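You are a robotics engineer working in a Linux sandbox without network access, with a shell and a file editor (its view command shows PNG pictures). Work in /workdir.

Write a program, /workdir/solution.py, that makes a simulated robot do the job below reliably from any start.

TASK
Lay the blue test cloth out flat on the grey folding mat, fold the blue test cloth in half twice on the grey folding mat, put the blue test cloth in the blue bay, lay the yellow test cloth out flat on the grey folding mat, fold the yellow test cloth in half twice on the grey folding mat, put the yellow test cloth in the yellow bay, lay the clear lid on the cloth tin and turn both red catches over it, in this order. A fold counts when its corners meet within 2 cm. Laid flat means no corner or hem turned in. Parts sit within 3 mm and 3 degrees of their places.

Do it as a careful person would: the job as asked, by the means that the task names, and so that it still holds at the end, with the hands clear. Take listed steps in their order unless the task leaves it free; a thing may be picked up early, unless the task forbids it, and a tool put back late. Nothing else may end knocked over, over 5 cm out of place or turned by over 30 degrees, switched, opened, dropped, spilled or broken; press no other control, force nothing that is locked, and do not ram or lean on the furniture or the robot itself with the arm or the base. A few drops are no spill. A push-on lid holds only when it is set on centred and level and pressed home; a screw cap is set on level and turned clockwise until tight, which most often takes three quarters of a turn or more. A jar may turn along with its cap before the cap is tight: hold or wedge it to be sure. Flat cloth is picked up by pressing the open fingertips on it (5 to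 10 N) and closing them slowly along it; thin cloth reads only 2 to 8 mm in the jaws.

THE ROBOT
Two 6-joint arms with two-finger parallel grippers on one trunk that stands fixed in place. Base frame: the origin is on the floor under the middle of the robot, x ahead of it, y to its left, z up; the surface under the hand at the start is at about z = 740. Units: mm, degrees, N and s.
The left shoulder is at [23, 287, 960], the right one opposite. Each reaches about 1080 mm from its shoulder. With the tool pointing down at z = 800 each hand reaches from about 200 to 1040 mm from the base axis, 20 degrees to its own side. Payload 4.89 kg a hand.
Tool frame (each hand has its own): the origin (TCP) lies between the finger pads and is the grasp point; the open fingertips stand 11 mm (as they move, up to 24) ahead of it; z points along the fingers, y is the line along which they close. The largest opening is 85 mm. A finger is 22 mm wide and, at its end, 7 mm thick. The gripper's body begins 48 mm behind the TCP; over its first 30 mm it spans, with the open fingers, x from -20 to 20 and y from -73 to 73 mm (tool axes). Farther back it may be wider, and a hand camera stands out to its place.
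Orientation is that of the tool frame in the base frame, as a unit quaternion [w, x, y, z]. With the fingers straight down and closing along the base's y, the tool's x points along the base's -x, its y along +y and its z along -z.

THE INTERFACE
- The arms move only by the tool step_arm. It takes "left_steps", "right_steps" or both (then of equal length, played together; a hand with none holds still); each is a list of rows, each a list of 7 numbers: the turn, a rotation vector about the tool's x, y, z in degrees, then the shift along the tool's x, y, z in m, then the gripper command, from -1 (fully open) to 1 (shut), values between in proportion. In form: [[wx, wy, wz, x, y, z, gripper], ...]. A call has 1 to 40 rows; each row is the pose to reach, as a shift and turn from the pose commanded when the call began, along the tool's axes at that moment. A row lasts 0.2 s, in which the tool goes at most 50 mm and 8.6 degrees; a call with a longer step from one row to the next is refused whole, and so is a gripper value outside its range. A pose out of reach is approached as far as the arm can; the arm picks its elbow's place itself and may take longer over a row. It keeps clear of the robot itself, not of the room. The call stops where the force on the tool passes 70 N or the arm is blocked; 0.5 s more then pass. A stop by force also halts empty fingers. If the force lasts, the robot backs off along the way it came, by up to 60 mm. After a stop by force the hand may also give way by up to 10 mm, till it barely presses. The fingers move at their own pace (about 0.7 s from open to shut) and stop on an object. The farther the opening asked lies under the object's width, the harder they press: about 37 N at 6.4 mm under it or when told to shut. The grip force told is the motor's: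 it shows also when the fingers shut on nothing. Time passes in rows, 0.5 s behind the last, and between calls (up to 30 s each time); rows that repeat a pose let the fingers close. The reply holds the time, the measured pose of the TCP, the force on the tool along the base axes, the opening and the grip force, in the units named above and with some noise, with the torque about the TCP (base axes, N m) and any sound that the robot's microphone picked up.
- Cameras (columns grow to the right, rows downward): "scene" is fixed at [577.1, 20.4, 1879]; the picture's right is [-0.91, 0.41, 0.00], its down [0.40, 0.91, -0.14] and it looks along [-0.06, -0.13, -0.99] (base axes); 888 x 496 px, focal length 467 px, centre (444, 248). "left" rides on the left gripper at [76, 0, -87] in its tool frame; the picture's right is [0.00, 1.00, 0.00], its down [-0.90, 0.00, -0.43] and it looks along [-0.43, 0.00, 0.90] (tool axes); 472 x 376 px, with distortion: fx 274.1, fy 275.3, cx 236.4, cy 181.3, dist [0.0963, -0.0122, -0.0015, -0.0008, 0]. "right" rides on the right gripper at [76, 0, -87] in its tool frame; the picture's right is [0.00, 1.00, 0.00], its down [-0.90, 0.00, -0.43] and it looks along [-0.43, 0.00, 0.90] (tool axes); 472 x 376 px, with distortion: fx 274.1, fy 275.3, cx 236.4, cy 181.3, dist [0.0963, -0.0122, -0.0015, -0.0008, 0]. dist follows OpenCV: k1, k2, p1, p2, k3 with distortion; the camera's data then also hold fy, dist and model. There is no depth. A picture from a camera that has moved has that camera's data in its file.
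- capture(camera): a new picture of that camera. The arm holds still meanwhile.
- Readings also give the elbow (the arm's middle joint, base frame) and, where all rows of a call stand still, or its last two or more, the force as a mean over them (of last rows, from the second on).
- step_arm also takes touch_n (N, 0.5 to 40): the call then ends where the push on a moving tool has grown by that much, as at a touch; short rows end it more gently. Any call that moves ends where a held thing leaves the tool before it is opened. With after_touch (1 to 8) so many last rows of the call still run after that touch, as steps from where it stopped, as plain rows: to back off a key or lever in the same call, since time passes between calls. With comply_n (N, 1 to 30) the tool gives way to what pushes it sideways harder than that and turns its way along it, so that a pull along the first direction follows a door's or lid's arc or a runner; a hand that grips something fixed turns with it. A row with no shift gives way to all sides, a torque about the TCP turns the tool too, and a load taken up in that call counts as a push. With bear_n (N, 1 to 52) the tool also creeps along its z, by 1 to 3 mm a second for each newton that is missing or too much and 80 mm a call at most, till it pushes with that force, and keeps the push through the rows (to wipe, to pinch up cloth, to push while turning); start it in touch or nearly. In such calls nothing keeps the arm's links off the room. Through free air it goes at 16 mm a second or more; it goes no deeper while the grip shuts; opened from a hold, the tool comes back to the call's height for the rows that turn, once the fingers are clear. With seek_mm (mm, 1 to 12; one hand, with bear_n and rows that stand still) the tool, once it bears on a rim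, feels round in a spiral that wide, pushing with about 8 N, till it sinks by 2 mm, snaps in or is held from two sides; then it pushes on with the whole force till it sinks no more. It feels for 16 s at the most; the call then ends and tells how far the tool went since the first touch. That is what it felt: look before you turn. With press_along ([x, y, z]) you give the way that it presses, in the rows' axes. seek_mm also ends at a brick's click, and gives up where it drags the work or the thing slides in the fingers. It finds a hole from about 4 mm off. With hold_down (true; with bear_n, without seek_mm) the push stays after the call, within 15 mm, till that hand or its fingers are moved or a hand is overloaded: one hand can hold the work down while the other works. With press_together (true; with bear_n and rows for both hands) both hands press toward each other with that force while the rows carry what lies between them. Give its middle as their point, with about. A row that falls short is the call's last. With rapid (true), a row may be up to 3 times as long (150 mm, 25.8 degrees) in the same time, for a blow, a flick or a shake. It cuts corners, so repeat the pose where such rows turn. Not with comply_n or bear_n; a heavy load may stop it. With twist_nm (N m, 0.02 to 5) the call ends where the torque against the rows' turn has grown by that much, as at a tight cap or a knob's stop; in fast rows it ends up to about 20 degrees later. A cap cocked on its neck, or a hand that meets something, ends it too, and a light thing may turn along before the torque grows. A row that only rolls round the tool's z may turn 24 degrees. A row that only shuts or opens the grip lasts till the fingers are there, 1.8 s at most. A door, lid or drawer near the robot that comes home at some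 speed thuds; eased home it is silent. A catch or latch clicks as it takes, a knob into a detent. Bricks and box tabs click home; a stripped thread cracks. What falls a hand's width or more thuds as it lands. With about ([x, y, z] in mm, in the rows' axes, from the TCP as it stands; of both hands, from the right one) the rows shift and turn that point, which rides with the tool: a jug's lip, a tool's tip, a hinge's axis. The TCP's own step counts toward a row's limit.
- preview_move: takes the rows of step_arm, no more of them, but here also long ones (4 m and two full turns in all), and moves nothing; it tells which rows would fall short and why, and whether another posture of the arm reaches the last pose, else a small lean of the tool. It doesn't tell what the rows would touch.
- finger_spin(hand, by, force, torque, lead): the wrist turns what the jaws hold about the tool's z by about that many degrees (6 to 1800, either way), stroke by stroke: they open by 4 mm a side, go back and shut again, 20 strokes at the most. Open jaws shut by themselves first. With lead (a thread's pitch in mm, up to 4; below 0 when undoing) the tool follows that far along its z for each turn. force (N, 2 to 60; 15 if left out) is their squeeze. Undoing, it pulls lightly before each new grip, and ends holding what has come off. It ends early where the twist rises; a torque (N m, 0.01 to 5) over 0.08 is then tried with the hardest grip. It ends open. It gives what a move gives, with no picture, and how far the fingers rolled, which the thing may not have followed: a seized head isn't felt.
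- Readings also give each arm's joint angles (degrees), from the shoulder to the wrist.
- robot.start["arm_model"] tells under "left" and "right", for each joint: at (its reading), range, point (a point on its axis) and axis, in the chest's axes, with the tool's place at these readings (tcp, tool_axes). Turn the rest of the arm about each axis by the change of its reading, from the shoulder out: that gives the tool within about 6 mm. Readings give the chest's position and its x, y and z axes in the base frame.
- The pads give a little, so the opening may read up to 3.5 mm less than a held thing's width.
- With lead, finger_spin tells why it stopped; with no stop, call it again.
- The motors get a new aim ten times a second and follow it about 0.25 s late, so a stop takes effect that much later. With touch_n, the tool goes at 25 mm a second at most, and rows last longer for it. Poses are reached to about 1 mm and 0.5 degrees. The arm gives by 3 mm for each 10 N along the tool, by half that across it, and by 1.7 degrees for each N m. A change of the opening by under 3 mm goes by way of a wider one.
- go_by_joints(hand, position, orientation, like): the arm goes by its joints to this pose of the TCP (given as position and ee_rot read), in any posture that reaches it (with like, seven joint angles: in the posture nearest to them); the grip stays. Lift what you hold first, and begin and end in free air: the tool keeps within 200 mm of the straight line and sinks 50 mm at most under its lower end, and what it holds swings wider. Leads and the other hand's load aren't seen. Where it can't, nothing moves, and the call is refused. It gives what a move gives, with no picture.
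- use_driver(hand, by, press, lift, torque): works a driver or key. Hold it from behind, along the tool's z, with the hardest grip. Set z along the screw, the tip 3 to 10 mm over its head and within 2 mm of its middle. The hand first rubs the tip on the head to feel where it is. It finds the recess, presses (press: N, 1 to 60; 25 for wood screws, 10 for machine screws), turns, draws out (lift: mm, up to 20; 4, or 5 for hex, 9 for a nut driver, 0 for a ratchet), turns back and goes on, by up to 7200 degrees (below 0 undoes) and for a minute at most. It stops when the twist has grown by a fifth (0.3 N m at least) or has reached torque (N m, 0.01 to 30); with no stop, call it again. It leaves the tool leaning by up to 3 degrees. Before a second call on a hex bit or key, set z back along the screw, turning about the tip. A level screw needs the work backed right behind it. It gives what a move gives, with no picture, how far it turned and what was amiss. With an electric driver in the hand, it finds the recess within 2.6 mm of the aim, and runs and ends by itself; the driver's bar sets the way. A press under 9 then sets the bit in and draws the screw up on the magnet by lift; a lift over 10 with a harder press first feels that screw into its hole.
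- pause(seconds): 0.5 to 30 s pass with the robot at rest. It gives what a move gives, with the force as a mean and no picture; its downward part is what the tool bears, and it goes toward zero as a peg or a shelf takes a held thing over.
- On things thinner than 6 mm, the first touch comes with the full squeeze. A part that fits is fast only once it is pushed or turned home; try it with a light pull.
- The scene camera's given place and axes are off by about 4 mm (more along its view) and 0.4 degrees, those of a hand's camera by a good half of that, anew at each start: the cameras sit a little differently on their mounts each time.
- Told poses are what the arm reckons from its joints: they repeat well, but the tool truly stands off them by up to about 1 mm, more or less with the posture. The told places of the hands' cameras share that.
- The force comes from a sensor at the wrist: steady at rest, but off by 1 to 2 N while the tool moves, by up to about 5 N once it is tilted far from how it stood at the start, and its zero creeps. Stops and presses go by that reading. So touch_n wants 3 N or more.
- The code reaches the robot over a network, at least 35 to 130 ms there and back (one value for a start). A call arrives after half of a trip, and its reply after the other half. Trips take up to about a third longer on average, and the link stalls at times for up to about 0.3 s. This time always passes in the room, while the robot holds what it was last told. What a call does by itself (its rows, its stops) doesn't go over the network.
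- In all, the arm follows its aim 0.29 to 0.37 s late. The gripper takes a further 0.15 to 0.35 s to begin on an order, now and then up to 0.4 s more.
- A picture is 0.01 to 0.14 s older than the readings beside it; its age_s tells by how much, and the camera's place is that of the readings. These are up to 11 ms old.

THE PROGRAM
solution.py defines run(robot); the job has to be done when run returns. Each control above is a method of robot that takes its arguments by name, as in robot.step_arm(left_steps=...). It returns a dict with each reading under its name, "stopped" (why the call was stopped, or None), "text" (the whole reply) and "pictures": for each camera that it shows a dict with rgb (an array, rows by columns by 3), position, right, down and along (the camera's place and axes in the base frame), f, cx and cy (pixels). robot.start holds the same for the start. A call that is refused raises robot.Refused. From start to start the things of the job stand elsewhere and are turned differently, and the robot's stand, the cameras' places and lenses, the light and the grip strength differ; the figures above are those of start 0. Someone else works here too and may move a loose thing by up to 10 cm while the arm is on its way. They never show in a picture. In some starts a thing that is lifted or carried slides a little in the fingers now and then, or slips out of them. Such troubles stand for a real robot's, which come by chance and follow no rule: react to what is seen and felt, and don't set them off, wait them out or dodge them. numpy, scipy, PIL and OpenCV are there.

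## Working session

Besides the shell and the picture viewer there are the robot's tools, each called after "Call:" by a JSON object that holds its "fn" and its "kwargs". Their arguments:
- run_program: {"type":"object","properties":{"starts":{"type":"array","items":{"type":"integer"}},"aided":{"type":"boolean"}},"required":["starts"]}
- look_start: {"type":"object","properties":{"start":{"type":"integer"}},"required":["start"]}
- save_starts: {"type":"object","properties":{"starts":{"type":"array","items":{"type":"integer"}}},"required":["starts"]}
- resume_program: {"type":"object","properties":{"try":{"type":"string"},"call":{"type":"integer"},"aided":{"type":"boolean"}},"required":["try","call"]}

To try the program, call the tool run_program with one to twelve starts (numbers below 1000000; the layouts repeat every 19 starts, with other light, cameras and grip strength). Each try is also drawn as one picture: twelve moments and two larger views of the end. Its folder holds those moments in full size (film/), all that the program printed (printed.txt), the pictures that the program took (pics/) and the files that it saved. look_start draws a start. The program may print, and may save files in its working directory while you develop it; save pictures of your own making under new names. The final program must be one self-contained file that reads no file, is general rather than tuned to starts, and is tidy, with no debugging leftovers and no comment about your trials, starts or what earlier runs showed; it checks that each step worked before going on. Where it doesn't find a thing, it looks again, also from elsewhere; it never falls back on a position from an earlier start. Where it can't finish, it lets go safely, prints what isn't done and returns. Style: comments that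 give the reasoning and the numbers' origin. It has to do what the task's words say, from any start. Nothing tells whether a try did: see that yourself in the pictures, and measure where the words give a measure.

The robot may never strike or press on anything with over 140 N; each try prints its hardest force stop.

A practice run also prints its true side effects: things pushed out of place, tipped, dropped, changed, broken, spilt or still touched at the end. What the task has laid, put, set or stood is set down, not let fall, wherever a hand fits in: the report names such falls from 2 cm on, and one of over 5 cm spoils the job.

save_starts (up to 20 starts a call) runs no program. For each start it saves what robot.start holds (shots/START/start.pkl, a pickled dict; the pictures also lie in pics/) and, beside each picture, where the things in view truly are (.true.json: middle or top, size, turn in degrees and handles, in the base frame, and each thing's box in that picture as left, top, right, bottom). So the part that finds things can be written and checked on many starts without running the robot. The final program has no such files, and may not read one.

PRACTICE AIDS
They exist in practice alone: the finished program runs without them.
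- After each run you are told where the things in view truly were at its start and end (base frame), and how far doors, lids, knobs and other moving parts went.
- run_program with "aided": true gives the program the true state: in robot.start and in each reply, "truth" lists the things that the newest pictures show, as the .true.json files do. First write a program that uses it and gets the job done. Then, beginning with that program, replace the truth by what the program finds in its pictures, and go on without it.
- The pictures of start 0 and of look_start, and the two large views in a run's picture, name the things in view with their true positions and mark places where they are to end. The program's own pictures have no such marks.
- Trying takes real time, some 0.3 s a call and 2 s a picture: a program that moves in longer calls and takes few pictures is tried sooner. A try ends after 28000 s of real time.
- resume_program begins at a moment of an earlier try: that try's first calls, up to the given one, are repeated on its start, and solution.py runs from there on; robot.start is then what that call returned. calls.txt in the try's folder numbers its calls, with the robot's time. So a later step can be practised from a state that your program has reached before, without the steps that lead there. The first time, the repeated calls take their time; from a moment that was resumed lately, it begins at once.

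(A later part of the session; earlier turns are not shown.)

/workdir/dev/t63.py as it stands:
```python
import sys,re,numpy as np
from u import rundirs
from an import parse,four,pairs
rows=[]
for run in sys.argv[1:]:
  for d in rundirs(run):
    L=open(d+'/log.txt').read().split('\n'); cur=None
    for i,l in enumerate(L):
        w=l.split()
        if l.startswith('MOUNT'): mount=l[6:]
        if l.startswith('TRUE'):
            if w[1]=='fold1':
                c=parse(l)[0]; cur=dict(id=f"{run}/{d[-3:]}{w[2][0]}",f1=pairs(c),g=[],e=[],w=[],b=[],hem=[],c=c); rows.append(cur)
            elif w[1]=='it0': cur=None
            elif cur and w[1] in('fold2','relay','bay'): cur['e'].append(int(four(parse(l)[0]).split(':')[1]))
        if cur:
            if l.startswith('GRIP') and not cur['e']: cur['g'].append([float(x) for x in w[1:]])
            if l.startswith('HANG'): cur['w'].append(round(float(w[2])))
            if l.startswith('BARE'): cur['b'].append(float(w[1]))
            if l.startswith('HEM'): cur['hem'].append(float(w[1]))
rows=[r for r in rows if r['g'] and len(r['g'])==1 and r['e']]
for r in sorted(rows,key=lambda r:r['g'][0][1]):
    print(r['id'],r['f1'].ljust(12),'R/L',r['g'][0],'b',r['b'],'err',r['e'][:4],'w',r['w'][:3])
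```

Call:
{"fn": "run_program", "kwargs": {"starts": [155,156,157,158,159,161,162,163,164,165,166,167], "aided": true}}

```text
start 155: the program ran to its end; ended at 308 s after 136 calls; force stops 0; side effects: none; picture: runs/069_start155/film.png
truly, at the start (base frame, mm): blue test cloth middle [908.0, 15.0, 755.0], its own corners [[817.0, 43.0, 741.0], [861.0, -47.0, 741.0], [941.0, -74.0, 741.0], [1033.0, 86.0, 747.0]], 34% lying open; grey folding mat top [595.0, -132.0, 742.0], turned -90.0 degrees; blue bay top [550.0, -492.0, 744.0], turned -90.0 degrees; yellow test cloth middle [892.0, -236.0, 755.0], its own corners [[882.0, -181.0, 740.0], [814.0, -237.0, 752.0], [911.0, -353.0, 741.0], [977.0, -240.0, 741.0]], 28% lying open; yellow bay top [730.0, -492.0, 744.0], turned -90.0 degrees; clear tin lid middle [714.0, 235.0, 757.0], turned -88.0 degrees; cloth tin middle [640.0, -492.0, 765.0], turned -90.0 degrees; front turn catch middle [448.0, -488.0, 800.0], turned to -0.0 degrees (shut 0.0, open 90.0); back turn catch middle [832.0, -488.0, 800.0], turned to 0.0 degrees (shut 0.0, open 90.0)
truly, at the end (base frame, mm): blue test cloth middle [583.0, -100.0, 747.0], its own corners [[647.0, -38.0, 755.0], [651.0, -34.0, 743.0], [651.0, -37.0, 743.0], [641.0, -44.0, 743.0]], 27% lying open; grey folding mat top [595.0, -132.0, 742.0], turned -90.0 degrees; blue bay top [550.0, -492.0, 744.0], turned -90.0 degrees; yellow test cloth middle [892.0, -236.0, 755.0], its own corners [[882.0, -181.0, 740.0], [814.0, -237.0, 752.0], [911.0, -353.0, 741.0], [977.0, -240.0, 741.0]], 28% lying open; yellow bay top [730.0, -492.0, 744.0], turned -90.0 degrees; clear tin lid middle [714.0, 235.0, 757.0], turned -88.0 degrees
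truly, parts that move: front turn catch turns from 0 (shut) to 90 (open) degrees: -0 at the start, -0 to -0 on the way, -0 at the end; back turn catch turns from 0 (shut) to 90 (open) degrees: 0 at the start, 0 to 0 on the way, 0 at the end
Done: find and clear the mat
Stopped, since time. Not done: lay out, fold and stow the blue cloth; lay out, fold and stow the yellow cloth; lay the lid on the tin; turn both catches

start 156: the program ran to its end; ended at 304 s after 144 calls; force stops 0; side effects: none; picture: runs/069_start156/film.png
truly, at the start (base frame, mm): blue test cloth middle [859.0, 57.0, 754.0], its own corners [[763.0, 61.0, 741.0], [733.0, 14.0, 741.0], [908.0, -65.0, 764.0], [946.0, 132.0, 745.0]], 40% lying open; grey folding mat top [545.0, -82.0, 742.0], turned -90.0 degrees; blue bay top [500.0, -442.0, 744.0], turned -90.0 degrees; yellow test cloth middle [808.0, -184.0, 759.0], its own corners [[796.0, -154.0, 741.0], [749.0, -231.0, 741.0], [862.0, -292.0, 741.0], [882.0, -133.0, 741.0]], 27% lying open; yellow bay top [680.0, -442.0, 744.0], turned -90.0 degrees; clear tin lid middle [628.0, 296.0, 757.0], turned 103.0 degrees; front turn catch middle [398.0, -438.0, 800.0], turned to -0.0 degrees (shut 0.0, open 90.0); cloth tin middle [590.0, -442.0, 765.0], turned -90.0 degrees; back turn catch middle [782.0, -438.0, 800.0], turned to 0.0 degrees (shut 0.0, open 90.0)
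truly, at the end (base frame, mm): blue test cloth middle [528.0, -98.0, 746.0], its own corners [[596.0, -34.0, 743.0], [601.0, -48.0, 743.0], [561.0, -20.0, 749.0], [594.0, -35.0, 743.0]], 26% lying open; grey folding mat top [545.0, -82.0, 742.0], turned -90.0 degrees; blue bay top [500.0, -442.0, 744.0], turned -90.0 degrees; yellow test cloth middle [808.0, -183.0, 758.0], its own corners [[796.0, -154.0, 741.0], [747.0, -231.0, 741.0], [862.0, -292.0, 741.0], [882.0, -133.0, 741.0]], 28% lying open; yellow bay top [680.0, -442.0, 744.0], turned -90.0 degrees; clear tin lid middle [628.0, 296.0, 757.0], turned 103.0 degrees
truly, parts that move: front turn catch turns from 0 (shut) to 90 (open) degrees: -0 at the start, -0 to -0 on the way, -0 at the end; back turn catch turns from 0 (shut) to 90 (open) degrees: 0 at the start, 0 to 0 on the way, 0 at the end
Done: find and clear the mat
Stopped, since time. Not done: lay out, fold and stow the blue cloth; lay out, fold and stow the yellow cloth; lay the lid on the tin; turn both catches

start 157: the program ran to its end; ended at 259 s after 115 calls; force stops 0; side effects: none; picture: runs/069_start157/film.png
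truly, at the start (base frame, mm): blue test cloth middle [875.0, 34.0, 754.0], its own corners [[784.0, 32.0, 741.0], [775.0, -30.0, 741.0], [936.0, -93.0, 746.0], [994.0, 109.0, 748.0]], 40% lying open; grey folding mat top [545.0, -82.0, 742.0], turned -90.0 degrees; blue bay top [500.0, -442.0, 744.0], turned -90.0 degrees; yellow test cloth middle [836.0, -211.0, 755.0], its own corners [[811.0, -181.0, 741.0], [755.0, -236.0, 756.0], [874.0, -328.0, 741.0], [922.0, -182.0, 741.0]], 32% lying open; yellow bay top [680.0, -442.0, 744.0], turned -90.0 degrees; clear tin lid middle [616.0, 320.0, 757.0], turned -86.0 degrees; front turn catch middle [398.0, -438.0, 800.0], turned to -0.0 degrees (shut 0.0, open 90.0); cloth tin middle [590.0, -442.0, 765.0], turned -90.0 degrees; back turn catch middle [782.0, -438.0, 800.0], turned to 0.0 degrees (shut 0.0, open 90.0)
truly, at the end (base frame, mm): blue test cloth middle [496.0, -439.0, 749.0], its own corners [[566.0, -383.0, 745.0], [558.0, -391.0, 745.0], [565.0, -375.0, 747.0], [568.0, -377.0, 747.0]], 26% lying open; grey folding mat top [545.0, -82.0, 742.0], turned -90.0 degrees; yellow test cloth middle [836.0, -211.0, 755.0], its own corners [[811.0, -181.0, 741.0], [755.0, -236.0, 756.0], [874.0, -328.0, 741.0], [922.0, -182.0, 741.0]], 32% lying open; yellow bay top [680.0, -442.0, 744.0], turned -90.0 degrees; clear tin lid middle [616.0, 320.0, 757.0], turned -86.0 degrees; back turn catch middle [782.0, -438.0, 800.0], turned to 0.0 degrees (shut 0.0, open 90.0); cloth tin middle [590.0, -442.0, 765.0], turned -90.0 degrees
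truly, parts that move: front turn catch turns from 0 (shut) to 90 (open) degrees: -0 at the start, -0 to -0 on the way, 0 at the end; back turn catch turns from 0 (shut) to 90 (open) degrees: 0 at the start, 0 to 0 on the way, 0 at the end
Done: find and clear the mat
Done: lay out, fold and stow the blue cloth
Stopped, since time. Not done: lay out, fold and stow the yellow cloth; lay the lid on the tin; turn both catches

start 158: the program ran to its end; ended at 287 s after 126 calls; force stops 0; side effects: none; picture: runs/069_start158/film.png
truly, at the start (base frame, mm): blue test cloth middle [909.0, 57.0, 754.0], its own corners [[813.0, 61.0, 741.0], [783.0, 14.0, 741.0], [958.0, -65.0, 764.0], [996.0, 132.0, 745.0]], 40% lying open; grey folding mat top [595.0, -82.0, 742.0], turned -90.0 degrees; blue bay top [550.0, -442.0, 744.0], turned -90.0 degrees; yellow test cloth middle [979.0, -189.0, 755.0], its own corners [[943.0, -117.0, 746.0], [900.0, -213.0, 747.0], [989.0, -329.0, 741.0], [1083.0, -160.0, 741.0]], 33% lying open; yellow bay top [730.0, -442.0, 744.0], turned -90.0 degrees; clear tin lid middle [573.0, 175.0, 759.0], turned -19.0 degrees; front turn catch middle [448.0, -438.0, 800.0], turned to -0.0 degrees (shut 0.0, open 90.0); cloth tin middle [640.0, -442.0, 765.0], turned -90.0 degrees; back turn catch middle [832.0, -438.0, 800.0], turned to 0.0 degrees (shut 0.0, open 90.0)
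truly, at the end (base frame, mm): blue test cloth middle [546.0, -439.0, 749.0], its own corners [[614.0, -379.0, 758.0], [613.0, -390.0, 745.0], [617.0, -379.0, 745.0], [620.0, -378.0, 749.0]], 26% lying open; grey folding mat top [595.0, -82.0, 742.0], turned -90.0 degrees; blue bay top [550.0, -442.0, 744.0], turned -90.0 degrees; yellow test cloth middle [979.0, -189.0, 755.0], its own corners [[943.0, -117.0, 746.0], [900.0, -213.0, 747.0], [989.0, -329.0, 741.0], [1083.0, -160.0, 741.0]], 33% lying open; clear tin lid middle [599.0, 282.0, 757.0], turned -90.0 degrees; back turn catch middle [832.0, -438.0, 800.0], turned to 0.0 degrees (shut 0.0, open 90.0); cloth tin middle [640.0, -442.0, 765.0], turned -90.0 degrees
truly, parts that move: front turn catch turns from 0 (shut) to 90 (open) degrees: -0 at the start, -0 to -0 on the way, 0 at the end; back turn catch turns from 0 (shut) to 90 (open) degrees: 0 at the start, 0 to 0 on the way, 0 at the end
Done: find and clear the mat
Done: lay out, fold and stow the blue cloth
Stopped, since time. Not done: lay out, fold and stow the yellow cloth; lay the lid on the tin; turn both catches

start 159: the program ran to its end; ended at 295 s after 144 calls; force stops 0; side effects: none; picture: runs/069_start159/film.png
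truly, at the start (base frame, mm): blue test cloth middle [849.0, 49.0, 756.0], its own corners [[763.0, 72.0, 741.0], [780.0, 2.0, 741.0], [875.0, -49.0, 741.0], [972.0, 54.0, 747.0]], 31% lying open; grey folding mat top [495.0, -82.0, 742.0], turned -90.0 degrees; blue bay top [450.0, -442.0, 744.0], turned -90.0 degrees; yellow test cloth middle [864.0, -250.0, 758.0], its own corners [[855.0, -185.0, 740.0], [789.0, -264.0, 754.0], [903.0, -365.0, 741.0], [942.0, -220.0, 741.0]], 30% lying open; yellow bay top [630.0, -442.0, 744.0], turned -90.0 degrees; clear tin lid middle [509.0, 184.0, 759.0], turned -165.0 degrees; back turn catch middle [732.0, -438.0, 800.0], turned to 0.0 degrees (shut 0.0, open 90.0); cloth tin middle [540.0, -442.0, 765.0], turned -90.0 degrees; front turn catch middle [348.0, -438.0, 800.0], turned to -0.0 degrees (shut 0.0, open 90.0)
truly, at the end (base frame, mm): blue test cloth middle [503.0, -110.0, 758.0], its own corners [[540.0, -38.0, 756.0], [546.0, -54.0, 747.0], [574.0, -100.0, 744.0], [588.0, -107.0, 747.0]], 28% lying open; grey folding mat top [495.0, -82.0, 742.0], turned -90.0 degrees; blue bay top [450.0, -442.0, 744.0], turned -90.0 degrees; yellow test cloth middle [864.0, -250.0, 758.0], its own corners [[855.0, -185.0, 740.0], [789.0, -264.0, 754.0], [903.0, -365.0, 741.0], [942.0, -220.0, 741.0]], 30% lying open; yellow bay top [630.0, -442.0, 744.0], turned -90.0 degrees; clear tin lid middle [497.0, 284.0, 757.0], turned -90.0 degrees
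truly, parts that move: back turn catch turns from 0 (shut) to 90 (open) degrees: 0 at the start, 0 to 0 on the way, 0 at the end; front turn catch turns from 0 (shut) to 90 (open) degrees: -0 at the start, -0 to -0 on the way, -0 at the end
Done: find and clear the mat
Stopped, since time. Not done: lay out, fold and stow the blue cloth; lay out, fold and stow the yellow cloth; lay the lid on the tin; turn both catches

start 161: the program ran to its end; ended at 297 s after 132 calls; force stops 0; side effects: none; picture: runs/069_start161/film.png
truly, at the start (base frame, mm): blue test cloth middle [772.0, -14.0, 756.0], its own corners [[679.0, 9.0, 741.0], [704.0, -58.0, 741.0], [792.0, -111.0, 741.0], [906.0, 26.0, 747.0]], 38% lying open; grey folding mat top [445.0, -132.0, 742.0], turned -90.0 degrees; blue bay top [400.0, -492.0, 744.0], turned -90.0 degrees; yellow test cloth middle [795.0, -276.0, 756.0], its own corners [[775.0, -221.0, 741.0], [724.0, -292.0, 762.0], [822.0, -393.0, 743.0], [876.0, -259.0, 741.0]], 30% lying open; yellow bay top [580.0, -492.0, 744.0], turned -90.0 degrees; clear tin lid middle [555.0, 242.0, 757.0], turned -89.0 degrees; back turn catch middle [682.0, -488.0, 800.0], turned to 0.0 degrees (shut 0.0, open 90.0); cloth tin middle [490.0, -492.0, 765.0], turned -90.0 degrees; front turn catch middle [298.0, -488.0, 800.0], turned to -0.0 degrees (shut 0.0, open 90.0)
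truly, at the end (base frame, mm): blue test cloth middle [398.0, -490.0, 747.0], its own corners [[472.0, -436.0, 746.0], [464.0, -440.0, 745.0], [469.0, -429.0, 747.0], [472.0, -431.0, 746.0]], 27% lying open; grey folding mat top [445.0, -132.0, 742.0], turned -90.0 degrees; blue bay top [400.0, -492.0, 744.0], turned -90.0 degrees; yellow test cloth middle [795.0, -276.0, 756.0], its own corners [[775.0, -221.0, 741.0], [724.0, -292.0, 762.0], [822.0, -393.0, 743.0], [876.0, -259.0, 741.0]], 30% lying open; yellow bay top [580.0, -492.0, 744.0], turned -90.0 degrees; clear tin lid middle [555.0, 242.0, 757.0], turned -89.0 degrees; back turn catch middle [682.0, -488.0, 800.0], turned to 0.0 degrees (shut 0.0, open 90.0); cloth tin middle [490.0, -492.0, 765.0], turned -90.0 degrees
truly, parts that move: back turn catch turns from 0 (shut) to 90 (open) degrees: 0 at the start, 0 to 0 on the way, 0 at the end; front turn catch turns from 0 (shut) to 90 (open) degrees: -0 at the start, -0 to -0 on the way, 0 at the end
Done: find and clear the mat
Done: lay out, fold and stow the blue cloth
Stopped, since time. Not done: lay out, fold and stow the yellow cloth; lay the lid on the tin; turn both catches

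start 162: the program ran to its end; ended at 301 s after 133 calls; force stops 0; side effects: none; picture: runs/069_start162/film.png
truly, at the start (base frame, mm): blue test cloth middle [809.0, 7.0, 754.0], its own corners [[713.0, 11.0, 741.0], [683.0, -36.0, 741.0], [858.0, -115.0, 764.0], [896.0, 82.0, 745.0]], 40% lying open; grey folding mat top [495.0, -132.0, 742.0], turned -90.0 degrees; blue bay top [450.0, -492.0, 744.0], turned -90.0 degrees; yellow test cloth middle [851.0, -303.0, 755.0], its own corners [[837.0, -253.0, 740.0], [784.0, -328.0, 752.0], [892.0, -421.0, 741.0], [931.0, -278.0, 741.0]], 28% lying open; yellow bay top [630.0, -492.0, 744.0], turned -90.0 degrees; clear tin lid middle [507.0, 126.0, 759.0], turned -166.0 degrees; front turn catch middle [348.0, -488.0, 800.0], turned to -0.0 degrees (shut 0.0, open 90.0); cloth tin middle [540.0, -492.0, 765.0], turned -90.0 degrees; back turn catch middle [732.0, -488.0, 800.0], turned to 0.0 degrees (shut 0.0, open 90.0)
truly, at the end (base frame, mm): blue test cloth middle [447.0, -491.0, 748.0], its own corners [[514.0, -432.0, 750.0], [513.0, -439.0, 745.0], [519.0, -438.0, 745.0], [521.0, -434.0, 750.0]], 27% lying open; grey folding mat top [495.0, -132.0, 742.0], turned -90.0 degrees; blue bay top [450.0, -492.0, 744.0], turned -90.0 degrees; yellow test cloth middle [851.0, -303.0, 755.0], its own corners [[837.0, -253.0, 740.0], [784.0, -328.0, 752.0], [892.0, -421.0, 741.0], [931.0, -278.0, 741.0]], 28% lying open; yellow bay top [630.0, -492.0, 744.0], turned -90.0 degrees; clear tin lid middle [498.0, 234.0, 757.0], turned -90.0 degrees; back turn catch middle [732.0, -488.0, 800.0], turned to 0.0 degrees (shut 0.0, open 90.0); cloth tin middle [540.0, -492.0, 765.0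], turned -90.0 degrees
truly, parts that move: front turn catch turns from 0 (shut) to 90 (open) degrees: -0 at the start, -0 to -0 on the way, 0 at the end; back turn catch turns from 0 (shut) to 90 (open) degrees: 0 at the start, 0 to 0 on the way, 0 at the end
Done: find and clear the mat
Done: lay out, fold and stow the blue cloth
Stopped, since time. Not done: lay out, fold and stow the yellow cloth; lay the lid on the tin; turn both catches

start 163: the program ran to its end; ended at 258 s after 110 calls; force stops 0; side effects: none; picture: runs/069_start163/film.png
truly, at the start (base frame, mm): blue test cloth middle [909.0, 57.0, 754.0], its own corners [[813.0, 61.0, 741.0], [783.0, 14.0, 741.0], [958.0, -65.0, 764.0], [996.0, 132.0, 745.0]], 40% lying open; grey folding mat top [595.0, -82.0, 742.0], turned -90.0 degrees; blue bay top [550.0, -442.0, 744.0], turned -90.0 degrees; yellow test cloth middle [959.0, -198.0, 755.0], its own corners [[952.0, -151.0, 741.0], [881.0, -191.0, 759.0], [962.0, -324.0, 741.0], [1038.0, -199.0, 741.0]], 27% lying open; yellow bay top [730.0, -442.0, 744.0], turned -90.0 degrees; clear tin lid middle [708.0, 286.0, 757.0], turned 98.0 degrees; front turn catch middle [448.0, -438.0, 800.0], turned to -0.0 degrees (shut 0.0, open 90.0); cloth tin middle [640.0, -442.0, 765.0], turned -90.0 degrees; back turn catch middle [832.0, -438.0, 800.0], turned to 0.0 degrees (shut 0.0, open 90.0)
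truly, at the end (base frame, mm): blue test cloth middle [650.0, -97.0, 748.0], its own corners [[494.0, -24.0, 743.0], [742.0, 57.0, 756.0], [648.0, -170.0, 744.0], [578.0, -260.0, 745.0]], 72% lying open; grey folding mat top [595.0, -82.0, 742.0], turned -90.0 degrees; blue bay top [550.0, -442.0, 744.0], turned -90.0 degrees; yellow test cloth middle [959.0, -198.0, 755.0], its own corners [[952.0, -151.0, 741.0], [881.0, -191.0, 759.0], [962.0, -324.0, 741.0], [1038.0, -199.0, 741.0]], 27% lying open; yellow bay top [730.0, -442.0, 744.0], turned -90.0 degrees; clear tin lid middle [708.0, 286.0, 757.0], turned 98.0 degrees
truly, parts that move: front turn catch turns from 0 (shut) to 90 (open) degrees: -0 at the start, -0 to -0 on the way, -0 at the end; back turn catch turns from 0 (shut) to 90 (open) degrees: 0 at the start, 0 to 0 on the way, 0 at the end
Done: find and clear the mat
Stopped, since time. Not done: lay out, fold and stow the blue cloth; lay out, fold and stow the yellow cloth; lay the lid on the tin; turn both catches

start 164: the program ran to its end; ended at 292 s after 134 calls; force stops 0; side effects: none; picture: runs/069_start164/film.png
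truly, at the start (base frame, mm): blue test cloth middle [847.0, -9.0, 757.0], its own corners [[756.0, -13.0, 741.0], [760.0, -91.0, 741.0], [868.0, -118.0, 743.0], [964.0, 82.0, 743.0]], 40% lying open; grey folding mat top [495.0, -182.0, 742.0], turned -90.0 degrees; blue bay top [450.0, -542.0, 744.0], turned -90.0 degrees; yellow test cloth middle [796.0, -295.0, 756.0], its own corners [[789.0, -234.0, 740.0], [718.0, -294.0, 756.0], [820.0, -417.0, 741.0], [882.0, -293.0, 741.0]], 28% lying open; yellow bay top [630.0, -542.0, 744.0], turned -90.0 degrees; clear tin lid middle [527.0, 79.0, 759.0], turned 161.0 degrees; front turn catch middle [348.0, -538.0, 800.0], turned to -0.0 degrees (shut 0.0, open 90.0); cloth tin middle [540.0, -542.0, 765.0], turned -90.0 degrees; back turn catch middle [732.0, -538.0, 800.0], turned to 0.0 degrees (shut 0.0, open 90.0)
truly, at the end (base frame, mm): blue test cloth middle [482.0, -126.0, 745.0], its own corners [[542.0, -64.0, 757.0], [539.0, -60.0, 743.0], [545.0, -61.0, 743.0], [547.0, -62.0, 743.0]], 26% lying open; grey folding mat top [495.0, -182.0, 742.0], turned -90.0 degrees; blue bay top [450.0, -542.0, 744.0], turned -90.0 degrees; yellow test cloth middle [796.0, -295.0, 756.0], its own corners [[789.0, -234.0, 740.0], [718.0, -294.0, 756.0], [820.0, -417.0, 741.0], [882.0, -293.0, 741.0]], 28% lying open; yellow bay top [630.0, -542.0, 744.0], turned -90.0 degrees; clear tin lid middle [502.0, 184.0, 757.0], turned 90.0 degrees
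truly, parts that move: front turn catch turns from 0 (shut) to 90 (open) degrees: -0 at the start, -0 to -0 on the way, -0 at the end; back turn catch turns from 0 (shut) to 90 (open) degrees: 0 at the start, 0 to 0 on the way, 0 at the end
Done: find and clear the mat
Stopped, since time. Not done: lay out, fold and stow the blue cloth; lay out, fold and stow the yellow cloth; lay the lid on the tin; turn both catches

start 165: the program ran to its end; ended at 255 s after 115 calls; force stops 0; side effects: none; picture: runs/069_start165/film.png
truly, at the start (base frame, mm): blue test cloth middle [887.0, 69.0, 755.0], its own corners [[797.0, 79.0, 741.0], [808.0, -7.0, 741.0], [912.0, -24.0, 741.0], [1024.0, 121.0, 742.0]], 36% lying open; grey folding mat top [545.0, -82.0, 742.0], turned -90.0 degrees; blue bay top [500.0, -442.0, 744.0], turned -90.0 degrees; yellow test cloth middle [919.0, -206.0, 761.0], its own corners [[910.0, -151.0, 754.0], [866.0, -249.0, 741.0], [972.0, -317.0, 741.0], [994.0, -158.0, 741.0]], 25% lying open; yellow bay top [680.0, -442.0, 744.0], turned -90.0 degrees; clear tin lid middle [562.0, 241.0, 758.0], turned 90.0 degrees; front turn catch middle [398.0, -438.0, 800.0], turned to -0.0 degrees (shut 0.0, open 90.0); cloth tin middle [590.0, -442.0, 765.0], turned -90.0 degrees; back turn catch middle [782.0, -438.0, 800.0], turned to 0.0 degrees (shut 0.0, open 90.0)
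truly, at the end (base frame, mm): blue test cloth middle [496.0, -437.0, 747.0], its own corners [[559.0, -378.0, 745.0], [564.0, -375.0, 745.0], [563.0, -372.0, 745.0], [563.0, -379.0, 751.0]], 27% lying open; grey folding mat top [545.0, -82.0, 742.0], turned -90.0 degrees; blue bay top [500.0, -442.0, 744.0], turned -90.0 degrees; yellow test cloth middle [919.0, -206.0, 761.0], its own corners [[910.0, -151.0, 754.0], [866.0, -249.0, 741.0], [972.0, -317.0, 741.0], [994.0, -158.0, 741.0]], 25% lying open; yellow bay top [680.0, -442.0, 744.0], turned -90.0 degrees; clear tin lid middle [562.0, 241.0, 758.0], turned 90.0 degrees; back turn catch middle [782.0, -438.0, 800.0], turned to 0.0 degrees (shut 0.0, open 90.0); cloth tin middle [590.0, -442.0, 765.0], turned -90.0 degrees
truly, parts that move: front turn catch turns from 0 (shut) to 90 (open) degrees: -0 at the start, -0 to -0 on the way, -0 at the end; back turn catch turns from 0 (shut) to 90 (open) degrees: 0 at the start, 0 to 0 on the way, 0 at the end
Done: find and clear the mat
Done: lay out, fold and stow the blue cloth
Stopped, since time. Not done: lay out, fold and stow the yellow cloth; lay the lid on the tin; turn both catches

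start 166: the program ran to its end; ended at 248 s after 118 calls; force stops 0; side effects: none; picture: runs/069_start166/film.png
truly, at the start (base frame, mm): blue test cloth middle [809.0, 57.0, 754.0], its own corners [[713.0, 61.0, 741.0], [683.0, 14.0, 741.0], [858.0, -65.0, 764.0], [896.0, 132.0, 745.0]], 40% lying open; grey folding mat top [495.0, -82.0, 742.0], turned -90.0 degrees; blue bay top [450.0, -442.0, 744.0], turned -90.0 degrees; yellow test cloth middle [839.0, -201.0, 754.0], its own corners [[796.0, -133.0, 753.0], [770.0, -227.0, 748.0], [889.0, -316.0, 742.0], [905.0, -158.0, 741.0]], 32% lying open; yellow bay top [630.0, -442.0, 744.0], turned -90.0 degrees; clear tin lid middle [683.0, 293.0, 757.0], turned 90.0 degrees; back turn catch middle [732.0, -438.0, 800.0], turned to 0.0 degrees (shut 0.0, open 90.0); cloth tin middle [540.0, -442.0, 765.0], turned -90.0 degrees; front turn catch middle [348.0, -438.0, 800.0], turned to -0.0 degrees (shut 0.0, open 90.0)
truly, at the end (base frame, mm): blue test cloth middle [492.0, -119.0, 754.0], its own corners [[536.0, -34.0, 746.0], [521.0, -36.0, 743.0], [588.0, -124.0, 743.0], [588.0, -169.0, 743.0]], 30% lying open; grey folding mat top [495.0, -82.0, 742.0], turned -90.0 degrees; blue bay top [450.0, -442.0, 744.0], turned -90.0 degrees; yellow test cloth middle [839.0, -201.0, 754.0], its own corners [[796.0, -133.0, 753.0], [770.0, -227.0, 748.0], [889.0, -316.0, 742.0], [905.0, -158.0, 741.0]], 32% lying open; yellow bay top [630.0, -442.0, 744.0], turned -90.0 degrees; clear tin lid middle [683.0, 293.0, 757.0], turned 90.0 degrees
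truly, parts that move: back turn catch turns from 0 (shut) to 90 (open) degrees: 0 at the start, 0 to 0 on the way, 0 at the end; front turn catch turns from 0 (shut) to 90 (open) degrees: -0 at the start, -0 to -0 on the way, -0 at the end
Done: find and clear the mat
Stopped, since time. Not done: lay out, fold and stow the blue cloth; lay out, fold and stow the yellow cloth; lay the lid on the tin; turn both catches

start 167: the program ran to its end; ended at 320 s after 154 calls; force stops 0; side effects: none; picture: runs/069_start167/film.png
truly, at the start (base frame, mm): blue test cloth middle [859.0, 57.0, 754.0], its own corners [[763.0, 61.0, 741.0], [733.0, 14.0, 741.0], [908.0, -65.0, 764.0], [946.0, 132.0, 745.0]], 40% lying open; grey folding mat top [545.0, -82.0, 742.0], turned -90.0 degrees; blue bay top [500.0, -442.0, 744.0], turned -90.0 degrees; yellow test cloth middle [898.0, -245.0, 754.0], its own corners [[877.0, -189.0, 740.0], [816.0, -260.0, 754.0], [954.0, -348.0, 741.0], [977.0, -232.0, 741.0]], 28% lying open; yellow bay top [680.0, -442.0, 744.0], turned -90.0 degrees; clear tin lid middle [650.0, 274.0, 757.0], turned -84.0 degrees; front turn catch middle [398.0, -438.0, 800.0], turned to -0.0 degrees (shut 0.0, open 90.0); cloth tin middle [590.0, -442.0, 765.0], turned -90.0 degrees; back turn catch middle [782.0, -438.0, 800.0], turned to 0.0 degrees (shut 0.0, open 90.0)
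truly, at the end (base frame, mm): blue test cloth middle [524.0, -94.0, 749.0], its own corners [[417.0, -30.0, 757.0], [419.0, -28.0, 743.0], [630.0, -23.0, 751.0], [626.0, -36.0, 765.0]], 41% lying open; grey folding mat top [545.0, -82.0, 742.0], turned -90.0 degrees; blue bay top [500.0, -442.0, 744.0], turned -90.0 degrees; yellow test cloth middle [898.0, -245.0, 754.0], its own corners [[877.0, -189.0, 740.0], [816.0, -260.0, 754.0], [954.0, -348.0, 741.0], [977.0, -232.0, 741.0]], 28% lying open; yellow bay top [680.0, -442.0, 744.0], turned -90.0 degrees; clear tin lid middle [650.0, 274.0, 757.0], turned -84.0 degrees
truly, parts that move: front turn catch turns from 0 (shut) to 90 (open) degrees: -0 at the start, -0 to -0 on the way, -0 at the end; back turn catch turns from 0 (shut) to 90 (open) degrees: 0 at the start, 0 to 0 on the way, 0 at the end
Done: find and clear the mat
Stopped, since time. Not done: lay out, fold and stow the blue cloth; lay out, fold and stow the yellow cloth; lay the lid on the tin; turn both catches
```

```bash
cd /workdir/dev; python an.py 069 2>&1 | tail -60; python t63.py 069 2>&1 | tail -30; grep -h -E "MARGIN|BARE" ../runs/069_start*/printed.txt | head -80
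```

```text
155b f>33 h>56 B>51 n>!50 f>41 B>#56 h>97 ~99 i100 | z18 F1 6:6/4:7 b1 F2 20:20 [ 0 17 2.2] r 14:15  t=307
156b f>49 h>62 B>96 ~98 | z6 F1 8:10/9:13 b8 b8 b4 b0 F2 10:15 [ 0 42 2.9] r 29:31 [ 0 46 2.4] r 36:37 [ 0 51 2.4] r 36:37 [ 0 35 2.4] r 49:49 REDO t=304
157b f>34 B>#49 B>#75 h>94 ~99 | z2 F1 2:2/5:5 b0 F2 18:18 [ 0 23 2.4] r 12:13 [ 0 27 2.4] bay 17:18 S(100 4 1) 
157y  t=259
158b f>46 B>#87 h>94 ~99 | z11 F1 5:5/1:10 b0 F2 14:15 [ 0 22 2.5] r 10:16 [ 0 22 2.2] r 8:17 [ 0 23 2.5] bay 14:17 S(100 5 1) 
158y  t=286
159b f>40 B>64 B>83 h>80 h>91 ~99 | z18 F1 3:3/25:26 b10 b8 b4 b3 F2 19:20 [ 0 50 2.0] r 84:85 REDO t=295
161b f>36 B>#57 B>95 ~99 i100 h>F100 ~99 i100 | z13 F1 12:18/6:6 b-0 F2 16:16 [ 0 22 2.5] r 9:9 [ 0 11 2.8] bay 12:12 S(100 5 1) 
161y  t=297
162b f>51 B>70 B>91 ~91 h>95 ~100 | z5 F1 3:3/4:4 b1 F2 9:10 [ 0 27 2.4] r 9:9 [ 0 25 2.8] bay 9:11 S(100 5 1) 
162y  t=301
163b f>55 h>67 B>93 ~98 | z7 F1 5:11/7:7 b2 F2 13:13 [ 0 51 2.0] r 82:82 REDO#
163b B>72  t=258
164b f>40 B>63 B>94 ~94 h>95 ~100 | z14 F1 0:1/7:14 b0 (slip)!F2 13:18 [ 0 -1 2.0] r 12:17 [ 0 18 2.4] r 8:15  t=292
165b f>40 B>45 n>#84 h>93 ~100 | z4 F1 0:6/1:4 b0 F2 10:10 [ 0 21 1.9] r 8:11 [ 0 11 2.4] bay 7:9 S(100 3 0) 
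165y  t=255
166b f>49 B>59 h>90 ~97 h>95 ~98 | z2 F1 3:3/2:4 b8 b8 b8 b6 F2 149:149 REDO t=248
167b f>51 B>49 n>!49 f>49 B>42 n>82 B>86 h>93 ~98 | z25 F1 1:10/17:27 b10 b6 b0 (slip)!!| z25 F1 3:14/14:20 REDO t=320
069/166b 3:3/2:4      R/L [1.6, 2.1] b [8.5, 8.5, 8.5, 5.5] err [149] w []
069/159b 3:3/25:26    R/L [2.0, 2.4] b [9.5, 7.5, 4.5, 3.0] err [20, 85] w [50]
069/161b 12:18/6:6    R/L [1.7, 2.8] b [-0.5] err [16, 9, 12] w [22, 11]
069/163b 5:11/7:7     R/L [1.5, 2.8] b [2.0] err [13, 82] w [51]
069/157b 2:2/5:5      R/L [1.9, 2.9] b [0.0] err [18, 13, 18] w [23, 27]
069/158b 5:5/1:10     R/L [1.4, 2.9] b [0.5] err [15, 16, 17, 17] w [22, 22, 23]
069/165b 0:6/1:4      R/L [1.6, 2.9] b [0.0] err [10, 11, 9] w [21, 11]
069/155b 6:6/4:7      R/L [1.9, 3.0] b [1.0] err [20, 15] w [17]
069/162b 3:3/4:4      R/L [1.6, 3.2] b [1.0] err [10, 9, 11] w [27, 25]
069/156b 8:10/9:13    R/L [1.5, 3.3] b [8.0, 8.0, 3.5, 0.5] err [15, 31, 37, 37] w [42, 46, 51]
```

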